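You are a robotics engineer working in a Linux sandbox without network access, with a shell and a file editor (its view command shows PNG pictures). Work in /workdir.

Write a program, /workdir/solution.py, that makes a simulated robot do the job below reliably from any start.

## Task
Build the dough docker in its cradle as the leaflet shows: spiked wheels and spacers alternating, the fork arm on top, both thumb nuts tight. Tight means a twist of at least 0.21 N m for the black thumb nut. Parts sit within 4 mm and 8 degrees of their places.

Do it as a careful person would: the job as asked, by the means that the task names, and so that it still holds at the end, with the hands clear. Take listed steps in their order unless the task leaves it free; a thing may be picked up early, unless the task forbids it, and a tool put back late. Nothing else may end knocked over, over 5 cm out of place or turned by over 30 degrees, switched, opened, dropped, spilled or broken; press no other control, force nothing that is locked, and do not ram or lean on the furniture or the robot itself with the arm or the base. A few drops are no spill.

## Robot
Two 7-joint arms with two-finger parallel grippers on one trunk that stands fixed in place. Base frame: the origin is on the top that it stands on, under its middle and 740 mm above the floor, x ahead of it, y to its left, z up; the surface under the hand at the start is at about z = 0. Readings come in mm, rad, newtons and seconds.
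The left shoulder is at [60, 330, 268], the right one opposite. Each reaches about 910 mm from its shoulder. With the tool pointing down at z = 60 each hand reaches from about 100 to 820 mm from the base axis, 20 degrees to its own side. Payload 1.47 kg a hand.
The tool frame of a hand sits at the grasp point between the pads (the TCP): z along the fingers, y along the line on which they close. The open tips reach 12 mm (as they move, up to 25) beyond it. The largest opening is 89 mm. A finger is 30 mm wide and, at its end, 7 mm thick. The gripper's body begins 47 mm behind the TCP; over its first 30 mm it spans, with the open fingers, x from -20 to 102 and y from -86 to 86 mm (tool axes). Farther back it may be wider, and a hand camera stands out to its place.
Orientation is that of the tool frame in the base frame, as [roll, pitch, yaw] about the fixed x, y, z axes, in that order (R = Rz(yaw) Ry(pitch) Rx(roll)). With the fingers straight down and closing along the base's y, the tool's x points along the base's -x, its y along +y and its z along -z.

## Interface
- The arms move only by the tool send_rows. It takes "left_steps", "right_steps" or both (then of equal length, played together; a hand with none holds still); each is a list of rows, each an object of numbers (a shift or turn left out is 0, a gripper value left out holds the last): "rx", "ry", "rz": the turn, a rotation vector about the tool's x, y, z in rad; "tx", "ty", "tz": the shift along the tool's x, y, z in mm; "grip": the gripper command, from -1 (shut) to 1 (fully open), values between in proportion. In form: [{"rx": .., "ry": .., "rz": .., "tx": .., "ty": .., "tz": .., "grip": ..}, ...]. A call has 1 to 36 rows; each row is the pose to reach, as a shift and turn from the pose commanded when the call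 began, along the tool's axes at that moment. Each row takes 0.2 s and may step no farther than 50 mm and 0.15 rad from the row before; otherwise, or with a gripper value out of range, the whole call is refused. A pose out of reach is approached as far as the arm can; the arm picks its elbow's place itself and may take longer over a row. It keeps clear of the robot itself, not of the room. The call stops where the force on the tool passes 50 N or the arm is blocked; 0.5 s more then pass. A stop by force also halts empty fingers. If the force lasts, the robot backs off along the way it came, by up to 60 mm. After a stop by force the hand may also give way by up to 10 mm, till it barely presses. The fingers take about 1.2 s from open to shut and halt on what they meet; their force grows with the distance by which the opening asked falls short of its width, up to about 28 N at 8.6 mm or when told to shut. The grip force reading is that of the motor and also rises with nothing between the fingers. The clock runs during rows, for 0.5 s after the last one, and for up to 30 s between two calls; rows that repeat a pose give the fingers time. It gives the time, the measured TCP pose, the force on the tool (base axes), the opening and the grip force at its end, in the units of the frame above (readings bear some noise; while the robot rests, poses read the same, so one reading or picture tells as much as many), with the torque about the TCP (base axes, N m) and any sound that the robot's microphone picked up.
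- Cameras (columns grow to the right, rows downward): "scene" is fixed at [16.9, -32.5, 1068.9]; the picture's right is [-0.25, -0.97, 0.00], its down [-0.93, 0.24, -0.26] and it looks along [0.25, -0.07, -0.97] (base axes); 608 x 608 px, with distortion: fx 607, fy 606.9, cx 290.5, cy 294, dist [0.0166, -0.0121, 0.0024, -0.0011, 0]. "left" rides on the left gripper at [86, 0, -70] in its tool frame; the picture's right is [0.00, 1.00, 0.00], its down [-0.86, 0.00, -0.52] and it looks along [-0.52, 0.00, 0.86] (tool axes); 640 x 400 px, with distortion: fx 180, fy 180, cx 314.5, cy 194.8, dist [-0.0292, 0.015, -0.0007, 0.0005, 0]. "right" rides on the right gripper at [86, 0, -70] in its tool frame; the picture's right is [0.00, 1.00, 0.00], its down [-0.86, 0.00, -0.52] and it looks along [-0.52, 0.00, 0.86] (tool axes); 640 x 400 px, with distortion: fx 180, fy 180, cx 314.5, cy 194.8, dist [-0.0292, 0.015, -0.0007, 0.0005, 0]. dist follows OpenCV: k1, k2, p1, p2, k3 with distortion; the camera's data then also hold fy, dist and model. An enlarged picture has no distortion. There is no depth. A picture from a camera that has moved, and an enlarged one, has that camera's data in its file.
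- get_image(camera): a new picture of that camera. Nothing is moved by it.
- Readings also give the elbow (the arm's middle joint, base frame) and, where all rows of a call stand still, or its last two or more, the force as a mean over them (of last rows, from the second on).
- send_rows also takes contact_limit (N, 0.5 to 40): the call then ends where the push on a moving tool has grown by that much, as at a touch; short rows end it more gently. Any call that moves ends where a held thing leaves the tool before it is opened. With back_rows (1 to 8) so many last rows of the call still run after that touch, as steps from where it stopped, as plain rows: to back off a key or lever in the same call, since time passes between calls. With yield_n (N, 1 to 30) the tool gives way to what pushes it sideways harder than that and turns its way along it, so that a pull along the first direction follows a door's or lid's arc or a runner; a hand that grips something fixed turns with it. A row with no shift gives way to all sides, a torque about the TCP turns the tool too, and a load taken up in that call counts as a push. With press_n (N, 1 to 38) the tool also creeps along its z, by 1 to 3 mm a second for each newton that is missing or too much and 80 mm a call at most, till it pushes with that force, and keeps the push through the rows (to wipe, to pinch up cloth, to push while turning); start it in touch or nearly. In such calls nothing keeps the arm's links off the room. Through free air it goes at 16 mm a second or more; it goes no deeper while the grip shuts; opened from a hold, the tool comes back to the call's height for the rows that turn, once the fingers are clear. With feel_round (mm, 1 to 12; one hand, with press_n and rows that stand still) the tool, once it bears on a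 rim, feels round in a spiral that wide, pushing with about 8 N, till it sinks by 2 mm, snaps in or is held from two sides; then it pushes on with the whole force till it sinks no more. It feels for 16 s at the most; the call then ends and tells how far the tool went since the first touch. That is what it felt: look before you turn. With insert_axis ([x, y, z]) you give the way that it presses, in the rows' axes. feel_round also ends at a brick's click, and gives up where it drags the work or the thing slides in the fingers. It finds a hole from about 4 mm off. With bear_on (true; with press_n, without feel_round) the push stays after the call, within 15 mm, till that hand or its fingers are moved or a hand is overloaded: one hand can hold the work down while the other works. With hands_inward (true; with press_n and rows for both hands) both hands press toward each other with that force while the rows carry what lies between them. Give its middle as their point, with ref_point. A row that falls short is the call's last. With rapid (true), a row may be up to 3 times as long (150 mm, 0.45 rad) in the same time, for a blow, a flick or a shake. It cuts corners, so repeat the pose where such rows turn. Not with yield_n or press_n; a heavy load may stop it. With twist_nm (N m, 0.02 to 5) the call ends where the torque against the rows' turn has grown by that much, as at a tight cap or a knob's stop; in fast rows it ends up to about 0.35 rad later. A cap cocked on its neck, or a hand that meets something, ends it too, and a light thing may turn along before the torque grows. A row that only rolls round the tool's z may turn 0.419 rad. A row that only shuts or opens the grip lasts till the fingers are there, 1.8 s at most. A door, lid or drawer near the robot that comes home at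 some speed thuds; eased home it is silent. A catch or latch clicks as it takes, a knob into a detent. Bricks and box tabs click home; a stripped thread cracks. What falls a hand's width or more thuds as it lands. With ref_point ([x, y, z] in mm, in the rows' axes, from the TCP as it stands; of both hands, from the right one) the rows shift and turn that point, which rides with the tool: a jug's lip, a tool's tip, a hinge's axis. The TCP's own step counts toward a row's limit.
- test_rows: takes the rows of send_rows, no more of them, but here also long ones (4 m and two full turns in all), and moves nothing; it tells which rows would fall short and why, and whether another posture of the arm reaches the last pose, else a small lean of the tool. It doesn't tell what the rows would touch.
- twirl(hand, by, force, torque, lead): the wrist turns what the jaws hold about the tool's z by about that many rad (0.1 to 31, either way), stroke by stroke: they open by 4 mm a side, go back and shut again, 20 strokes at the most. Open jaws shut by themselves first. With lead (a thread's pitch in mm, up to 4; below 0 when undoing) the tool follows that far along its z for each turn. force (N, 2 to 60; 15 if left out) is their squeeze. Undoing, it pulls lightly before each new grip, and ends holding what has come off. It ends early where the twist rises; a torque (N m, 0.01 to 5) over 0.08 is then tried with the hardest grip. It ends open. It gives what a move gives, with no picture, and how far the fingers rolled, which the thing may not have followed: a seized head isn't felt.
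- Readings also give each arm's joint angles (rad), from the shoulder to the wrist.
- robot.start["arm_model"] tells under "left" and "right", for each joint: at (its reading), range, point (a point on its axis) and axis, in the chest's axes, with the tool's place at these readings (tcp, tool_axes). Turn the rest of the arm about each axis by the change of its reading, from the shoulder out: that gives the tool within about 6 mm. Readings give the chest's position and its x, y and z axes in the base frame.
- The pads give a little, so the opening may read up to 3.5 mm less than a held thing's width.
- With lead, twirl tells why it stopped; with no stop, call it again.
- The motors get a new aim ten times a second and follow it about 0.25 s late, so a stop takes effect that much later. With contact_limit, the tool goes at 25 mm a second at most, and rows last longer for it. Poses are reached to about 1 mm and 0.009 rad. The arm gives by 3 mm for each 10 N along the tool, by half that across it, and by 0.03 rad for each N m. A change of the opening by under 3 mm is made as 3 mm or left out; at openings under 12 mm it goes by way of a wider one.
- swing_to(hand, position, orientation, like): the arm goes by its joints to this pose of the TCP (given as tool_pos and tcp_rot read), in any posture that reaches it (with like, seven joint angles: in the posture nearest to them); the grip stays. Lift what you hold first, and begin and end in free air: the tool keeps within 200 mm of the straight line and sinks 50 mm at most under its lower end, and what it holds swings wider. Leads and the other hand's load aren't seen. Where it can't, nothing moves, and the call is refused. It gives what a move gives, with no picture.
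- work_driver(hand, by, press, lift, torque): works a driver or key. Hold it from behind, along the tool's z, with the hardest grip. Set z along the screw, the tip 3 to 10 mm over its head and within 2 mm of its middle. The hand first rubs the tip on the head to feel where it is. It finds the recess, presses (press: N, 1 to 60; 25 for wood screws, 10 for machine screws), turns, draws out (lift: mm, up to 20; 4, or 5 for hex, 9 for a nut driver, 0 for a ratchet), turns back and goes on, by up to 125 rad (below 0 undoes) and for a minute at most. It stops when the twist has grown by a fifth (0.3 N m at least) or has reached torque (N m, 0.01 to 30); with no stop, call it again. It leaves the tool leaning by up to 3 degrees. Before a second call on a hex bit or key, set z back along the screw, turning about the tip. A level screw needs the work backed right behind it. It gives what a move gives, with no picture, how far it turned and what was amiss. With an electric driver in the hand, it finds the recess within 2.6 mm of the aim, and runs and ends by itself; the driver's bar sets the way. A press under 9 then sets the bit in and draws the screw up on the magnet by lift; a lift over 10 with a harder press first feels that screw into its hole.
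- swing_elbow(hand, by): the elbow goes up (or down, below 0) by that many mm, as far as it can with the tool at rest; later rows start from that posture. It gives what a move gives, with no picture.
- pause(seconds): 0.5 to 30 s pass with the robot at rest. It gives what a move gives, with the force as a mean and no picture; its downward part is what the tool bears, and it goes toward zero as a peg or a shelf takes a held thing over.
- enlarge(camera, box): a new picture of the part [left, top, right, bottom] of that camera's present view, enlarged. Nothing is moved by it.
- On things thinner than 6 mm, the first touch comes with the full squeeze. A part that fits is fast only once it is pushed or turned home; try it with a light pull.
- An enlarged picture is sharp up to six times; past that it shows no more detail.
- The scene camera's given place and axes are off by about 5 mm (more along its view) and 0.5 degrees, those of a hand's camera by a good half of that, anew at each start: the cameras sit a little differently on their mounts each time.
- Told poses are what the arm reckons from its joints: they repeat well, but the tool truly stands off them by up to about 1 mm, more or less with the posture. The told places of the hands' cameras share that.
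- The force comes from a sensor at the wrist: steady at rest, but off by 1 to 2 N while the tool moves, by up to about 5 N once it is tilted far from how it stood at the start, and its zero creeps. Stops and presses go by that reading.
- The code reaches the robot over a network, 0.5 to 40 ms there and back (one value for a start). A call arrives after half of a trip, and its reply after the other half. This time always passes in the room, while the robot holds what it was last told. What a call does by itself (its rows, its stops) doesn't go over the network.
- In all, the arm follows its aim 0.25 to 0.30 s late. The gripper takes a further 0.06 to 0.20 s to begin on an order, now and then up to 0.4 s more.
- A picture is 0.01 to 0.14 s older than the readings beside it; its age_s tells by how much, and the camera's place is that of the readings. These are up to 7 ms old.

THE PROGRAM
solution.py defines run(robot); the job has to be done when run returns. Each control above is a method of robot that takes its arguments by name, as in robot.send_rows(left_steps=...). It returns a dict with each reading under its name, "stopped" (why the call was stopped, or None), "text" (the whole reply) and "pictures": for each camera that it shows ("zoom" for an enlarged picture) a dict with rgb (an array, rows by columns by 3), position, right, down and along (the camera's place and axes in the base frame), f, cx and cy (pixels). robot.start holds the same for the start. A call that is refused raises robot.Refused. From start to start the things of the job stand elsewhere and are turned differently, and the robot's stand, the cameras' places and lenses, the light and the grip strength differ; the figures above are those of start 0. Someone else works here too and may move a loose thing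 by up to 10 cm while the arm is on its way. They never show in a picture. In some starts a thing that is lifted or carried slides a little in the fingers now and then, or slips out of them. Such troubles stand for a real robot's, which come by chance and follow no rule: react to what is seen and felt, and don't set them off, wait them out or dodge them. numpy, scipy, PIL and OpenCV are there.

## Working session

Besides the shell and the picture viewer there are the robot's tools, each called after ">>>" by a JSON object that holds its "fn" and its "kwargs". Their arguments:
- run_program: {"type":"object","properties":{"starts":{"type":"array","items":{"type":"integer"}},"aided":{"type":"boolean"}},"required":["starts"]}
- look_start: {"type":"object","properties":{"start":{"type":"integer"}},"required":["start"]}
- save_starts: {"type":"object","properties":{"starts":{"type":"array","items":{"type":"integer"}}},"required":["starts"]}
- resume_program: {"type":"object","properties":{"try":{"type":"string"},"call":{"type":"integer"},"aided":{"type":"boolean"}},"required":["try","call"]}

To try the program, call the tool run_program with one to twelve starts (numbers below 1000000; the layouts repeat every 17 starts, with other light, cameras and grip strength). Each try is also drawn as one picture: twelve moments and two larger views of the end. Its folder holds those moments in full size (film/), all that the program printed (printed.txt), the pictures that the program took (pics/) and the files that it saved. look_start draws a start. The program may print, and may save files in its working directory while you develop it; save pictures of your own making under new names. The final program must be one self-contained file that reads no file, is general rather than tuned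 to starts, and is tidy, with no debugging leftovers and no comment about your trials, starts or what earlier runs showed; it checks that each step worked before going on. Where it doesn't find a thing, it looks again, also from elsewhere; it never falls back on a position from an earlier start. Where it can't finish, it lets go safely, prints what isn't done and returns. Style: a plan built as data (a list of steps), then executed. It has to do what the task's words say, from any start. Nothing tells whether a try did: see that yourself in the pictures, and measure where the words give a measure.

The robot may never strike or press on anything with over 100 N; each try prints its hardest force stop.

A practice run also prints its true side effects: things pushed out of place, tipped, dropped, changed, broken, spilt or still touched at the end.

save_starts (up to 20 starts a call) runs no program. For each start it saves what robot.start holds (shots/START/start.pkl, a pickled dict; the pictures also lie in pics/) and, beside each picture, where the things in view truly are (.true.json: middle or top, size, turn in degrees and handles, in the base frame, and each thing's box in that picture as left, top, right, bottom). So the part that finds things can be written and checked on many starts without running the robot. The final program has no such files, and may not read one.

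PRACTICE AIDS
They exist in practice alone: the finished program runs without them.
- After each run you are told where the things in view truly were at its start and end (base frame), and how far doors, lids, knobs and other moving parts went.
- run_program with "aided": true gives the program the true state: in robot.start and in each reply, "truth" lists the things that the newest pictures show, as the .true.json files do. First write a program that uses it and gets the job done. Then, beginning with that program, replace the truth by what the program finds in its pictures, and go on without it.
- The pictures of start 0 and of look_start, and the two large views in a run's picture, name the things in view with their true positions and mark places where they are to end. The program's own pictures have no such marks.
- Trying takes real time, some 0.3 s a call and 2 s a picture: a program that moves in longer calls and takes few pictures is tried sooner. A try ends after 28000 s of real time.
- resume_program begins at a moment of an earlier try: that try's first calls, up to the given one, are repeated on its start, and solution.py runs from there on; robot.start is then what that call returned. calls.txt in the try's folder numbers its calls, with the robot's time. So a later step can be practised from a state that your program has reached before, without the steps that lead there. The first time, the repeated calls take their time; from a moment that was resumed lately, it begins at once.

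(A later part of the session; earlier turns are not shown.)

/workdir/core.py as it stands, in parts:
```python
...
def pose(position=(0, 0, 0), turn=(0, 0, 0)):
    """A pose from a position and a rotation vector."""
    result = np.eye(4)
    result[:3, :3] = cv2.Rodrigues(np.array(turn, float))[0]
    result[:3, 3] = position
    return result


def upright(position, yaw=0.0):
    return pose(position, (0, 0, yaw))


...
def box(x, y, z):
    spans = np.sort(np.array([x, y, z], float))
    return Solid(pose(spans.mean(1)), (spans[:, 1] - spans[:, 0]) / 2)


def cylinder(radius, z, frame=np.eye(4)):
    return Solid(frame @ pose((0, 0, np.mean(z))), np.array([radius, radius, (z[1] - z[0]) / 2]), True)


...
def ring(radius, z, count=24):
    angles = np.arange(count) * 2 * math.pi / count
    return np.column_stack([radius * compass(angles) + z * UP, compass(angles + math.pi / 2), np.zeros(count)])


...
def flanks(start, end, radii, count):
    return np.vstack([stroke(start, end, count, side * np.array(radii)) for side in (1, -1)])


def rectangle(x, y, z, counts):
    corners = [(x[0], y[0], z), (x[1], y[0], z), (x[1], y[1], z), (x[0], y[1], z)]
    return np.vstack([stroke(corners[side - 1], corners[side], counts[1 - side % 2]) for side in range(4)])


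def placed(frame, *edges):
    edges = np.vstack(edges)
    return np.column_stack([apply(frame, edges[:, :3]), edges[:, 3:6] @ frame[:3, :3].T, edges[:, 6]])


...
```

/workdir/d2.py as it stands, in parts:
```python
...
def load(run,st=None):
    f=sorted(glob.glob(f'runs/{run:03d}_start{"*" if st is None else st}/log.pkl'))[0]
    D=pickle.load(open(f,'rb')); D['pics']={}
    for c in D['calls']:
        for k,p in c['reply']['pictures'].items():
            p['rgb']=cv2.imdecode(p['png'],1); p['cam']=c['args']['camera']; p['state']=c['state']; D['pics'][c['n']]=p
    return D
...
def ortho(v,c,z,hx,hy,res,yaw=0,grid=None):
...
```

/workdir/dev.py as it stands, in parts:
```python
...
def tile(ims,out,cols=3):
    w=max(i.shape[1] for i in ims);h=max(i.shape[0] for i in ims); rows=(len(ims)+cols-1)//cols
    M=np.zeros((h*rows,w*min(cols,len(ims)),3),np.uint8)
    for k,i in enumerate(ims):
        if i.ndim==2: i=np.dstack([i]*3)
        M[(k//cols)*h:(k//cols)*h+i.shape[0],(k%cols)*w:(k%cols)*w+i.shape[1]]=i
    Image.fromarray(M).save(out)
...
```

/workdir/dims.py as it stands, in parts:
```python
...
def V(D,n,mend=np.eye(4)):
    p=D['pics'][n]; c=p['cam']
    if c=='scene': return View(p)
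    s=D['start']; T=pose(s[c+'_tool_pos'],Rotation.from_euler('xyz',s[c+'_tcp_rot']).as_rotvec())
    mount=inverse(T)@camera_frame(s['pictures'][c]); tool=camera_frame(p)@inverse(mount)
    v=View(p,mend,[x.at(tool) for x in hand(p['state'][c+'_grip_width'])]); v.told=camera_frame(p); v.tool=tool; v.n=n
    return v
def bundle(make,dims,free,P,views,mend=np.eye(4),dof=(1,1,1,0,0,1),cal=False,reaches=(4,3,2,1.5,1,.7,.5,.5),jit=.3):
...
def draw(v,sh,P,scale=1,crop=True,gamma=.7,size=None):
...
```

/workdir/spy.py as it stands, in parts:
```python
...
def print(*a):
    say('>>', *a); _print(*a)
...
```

View /workdir/v/a.png

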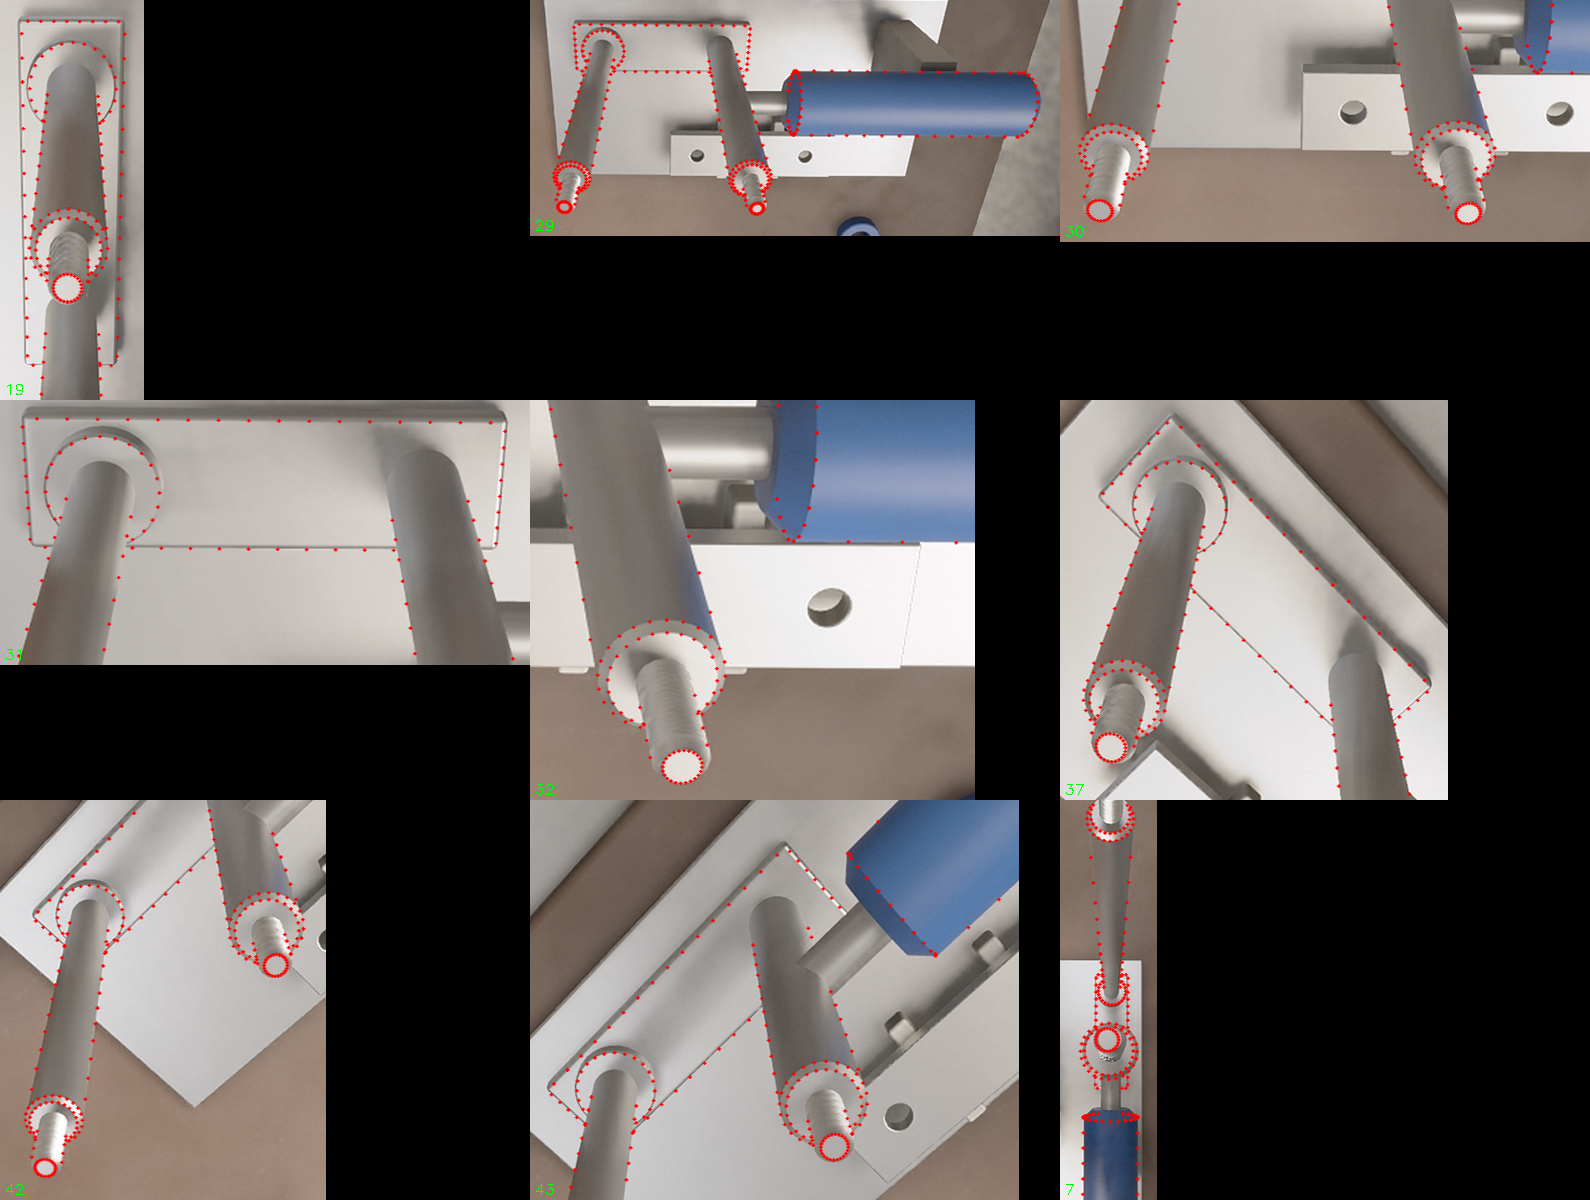

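```bash
cd /workdir && cat > t3.py <<'EOF'
from dims import *
D=load(18,2); m=pickle.load(open('mendR2.pkl','rb')); ims=[]
def fork(d):
    E=[rectangle((-d.x,d.x),(-d.y,d.y),3,(16,6))]+[placed(pose((s*d.p,0,0)),ring(d.r,3)) for s in (1,-1)]
    return NS(solids=[box((-45,45),(-13,13),(-3,3))],edges=np.vstack(E))
D16=load(16,2)
vs=[V(D,n) for n in (20,26,32,38,44)]+[V(D16,7)]
d0=dict(x=45,y=13,p=30,r=3.5)
d,P,_=bundle(fork,d0,list(d0),upright((411,-360,29),np.radians(-90)),vs,m,reaches=(2,1.5,1,1,.7,.5,.5))
ims+=[draw(v,fork(NS(**d)),P,size=(400,300)) for v in vs[2:]]
def spacer(d):
    E=[ring(d.r,d.h-d.c),ring(d.r-d.c,d.h),ring(d.r,d.c-d.h),ring(d.b,d.h),flanks((0,0,-4),(0,0,4),(d.r,d.r),3)]
    return NS(solids=[cylinder(d.r,(d.c-d.h,d.h-d.c))],edges=np.vstack(E))
vs=[V(D,n) for n in (21,27,33,39,45,47,49,51)]
d0=dict(r=12.5,h=4.5,c=.6,b=6.7)
d,P,_=bundle(spacer,d0,list(d0),upright((325,-323,18.5)),vs,m,dof=(1,1,1,0,0,0),reaches=(2,1.5,1,1,.7,.5,.3,.3))
ims+=[draw(v,spacer(NS(**d)),P,size=(400,300)) for v in vs[4:]]
def wheel(d):
    E=[ring(d.r,d.h),ring(d.b,d.h)]; S=[cylinder(d.r,(-d.h,d.h))]
    for k in range(12):
        T=upright((0,0,0),k*math.pi/6); E.append(placed(T,flanks((18.5,0,0),(26,0,0),(d.s0,d.s1),2),[[d.t,0,0,0,1,0,0]]))
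    return NS(solids=S,edges=np.vstack(E))
vs=[V(D,n) for n in (60,62,64,66,68,70,72)]
d0=dict(r=17,h=5,b=6.7,s0=3.3,s1=2.2,t=28)
d,P,mL=bundle(wheel,d0,[k for k in d0 if k!='h'],upright((365,120,31)),vs,dof=(1,1,0,0,0,1),cal=True,reaches=(5,4,3,2,2,1.5,1,1,.7,.5,.5))
pickle.dump(mL,open('mendL2.pkl','wb'))
ims+=[draw(v,wheel(NS(**d)),P,size=(400,300)) for v in vs[3:]]
def nut(d):
    E=[ring(d.r,9),ring(d.r2,d.k),ring(d.b,9),flanks((0,0,d.k),(0,0,8),(d.r2,d.r2),4)]
    return NS(solids=[cylinder(min(d.r,d.r2),(d.k,9))],edges=np.vstack(E))
D17=load(17,2)
vs=[V(D,n) for n in (74,76,78,80,82)]+[V(D17,n) for n in (5,7,9,12,14)]
d0=dict(r=14.5,r2=15,k=-5,b=3.8)
d,P,_=bundle(nut,d0,list(d0),upright((289,307,23)),vs,mL,dof=(1,1,1,0,0,0),reaches=(2,2,1.5,1,1,.7,.5,.5))
ims+=[draw(v,nut(NS(**d)),P,size=(400,300),gamma=.5) for v in (vs[0],vs[3],vs[4],vs[9])]
tile(ims,'v/a.png',4)
EOF
python3 t3.py
```

```text
dims {'x': 44.57, 'y': 12.58, 'p': 29.94, 'r': 3.96}
pose [ 411.3  -360.04   29.22] yaw -90.02 tilt 0.00 mend [ 1.61  0.88 -3.28] [-0.12 -0.06 -0.24] mad [0.05 0.07 0.06 0.06 0.06 0.07] jit [0.34 0.09 0.13]
dims {'r': 12.49, 'h': 3.81, 'c': 0.0, 'b': 6.53}
pose [ 325.34 -323.04   18.96] yaw 0.00 tilt 0.00 mend [ 1.61  0.88 -3.28] [-0.12 -0.06 -0.24] mad [0.03 0.03 0.03 0.03 0.03 0.01 0.03 0.01] jit [0.47 0.48 0.2 ]
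dims {'r': 17.0, 'b': 6.51, 's0': 3.2, 's1': 2.33, 't': 28.53}
pose [364.86 121.    31.  ] yaw 0.04 tilt 0.00 mend [ 0.9   0.77 -2.37] [ 0.2  -0.01 -0.05] mad [0.05 0.13 0.07 0.07 0.13 0.15 0.13] jit [0.2  0.11 0.05]
dims {'r': 14.35, 'r2': 14.79, 'k': -3.35, 'b': 4.06}
pose [288.71 307.82  22.45] yaw 0.00 tilt 0.00 mend [ 0.9   0.77 -2.37] [ 0.2  -0.01 -0.05] mad [0.04 0.03 0.03 0.05 0.04 0.07 0.06 0.04 0.04 0.02] jit [0.21 0.24 0.28]
```

View /workdir/v/a.png

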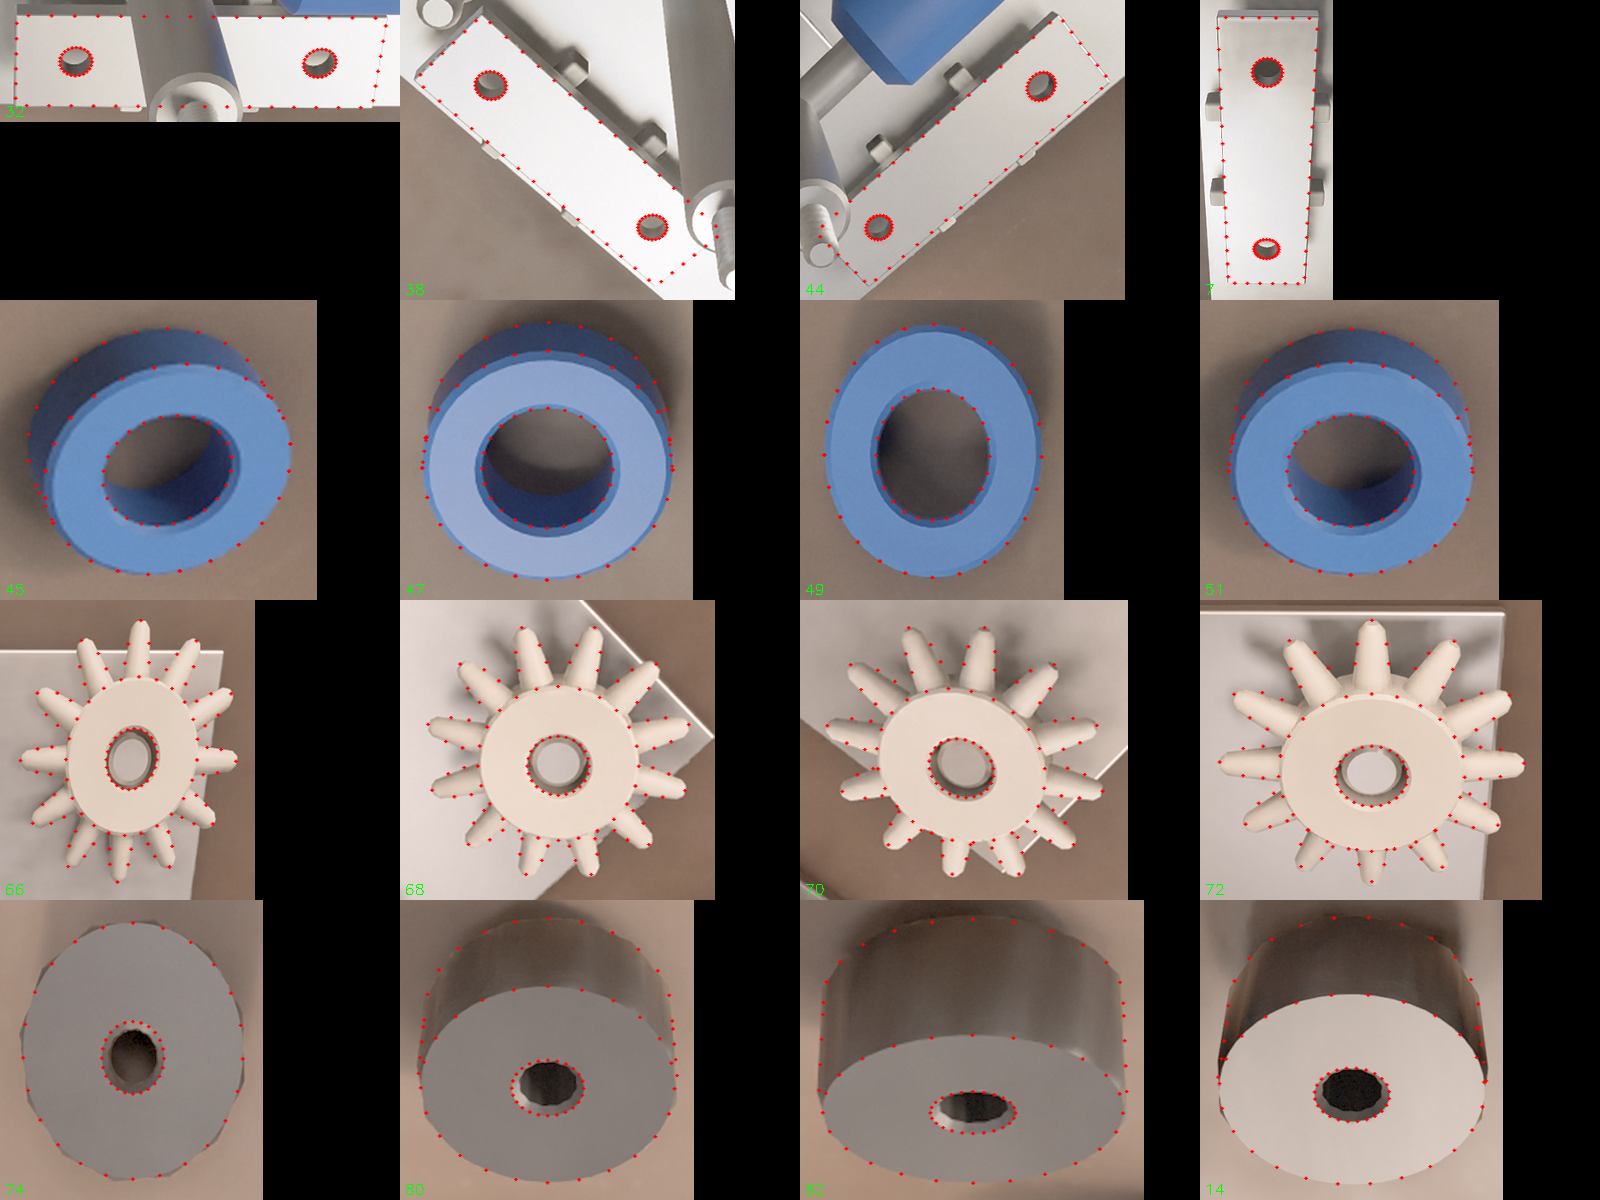

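```bash
cd /workdir
cat > t4.py <<'EOF'
from dims import *
D=load(18,2); m=pickle.load(open('mendR2.pkl','rb')); mL=pickle.load(open('mendL2.pkl','rb'))
ims=[]
g=lambda im:(255*(im/255.)**.7).astype(np.uint8)
for n in (17,23,29): ims.append(g(ortho(V(D,n,m),(470,-365),18,130,130,.5,-math.pi/2,20)))
D10=load(10,16); print({n:(p['cam'],np.round(p['position'])) for n,p in D10['pics'].items()})
ns=sorted(D10['pics'])
ims.append(cv2.resize(g(D10['pics'][ns[-1]]['rgb']),None,fx=.8,fy=.8))
D15=load(15,2); print(sorted(D15['pics'])[-14:])
ims.append(g(ortho(V(D,70,mL),(365,120),18,130,130,.5,0,20)))
ims.append(cv2.resize(D15['pics'][sorted(D15['pics'])[-1]]['rgb'][150:400,50:300],None,fx=2,fy=2))
tile(ims,'v/a.png',3)
EOF
python3 t4.py
```

```text
{2: ('left', array([330., 236., 400.])), 5: ('right', array([340., -64., 400.])), 7: ('right', array([ 340., -566.,  400.])), 9: ('scene', array([156., 553., 639.])), 11: ('left', array([346., 199., 270.]))}
[198, 200, 204, 207, 211, 213, 215, 218, 222, 228, 230, 232, 235, 237]
```

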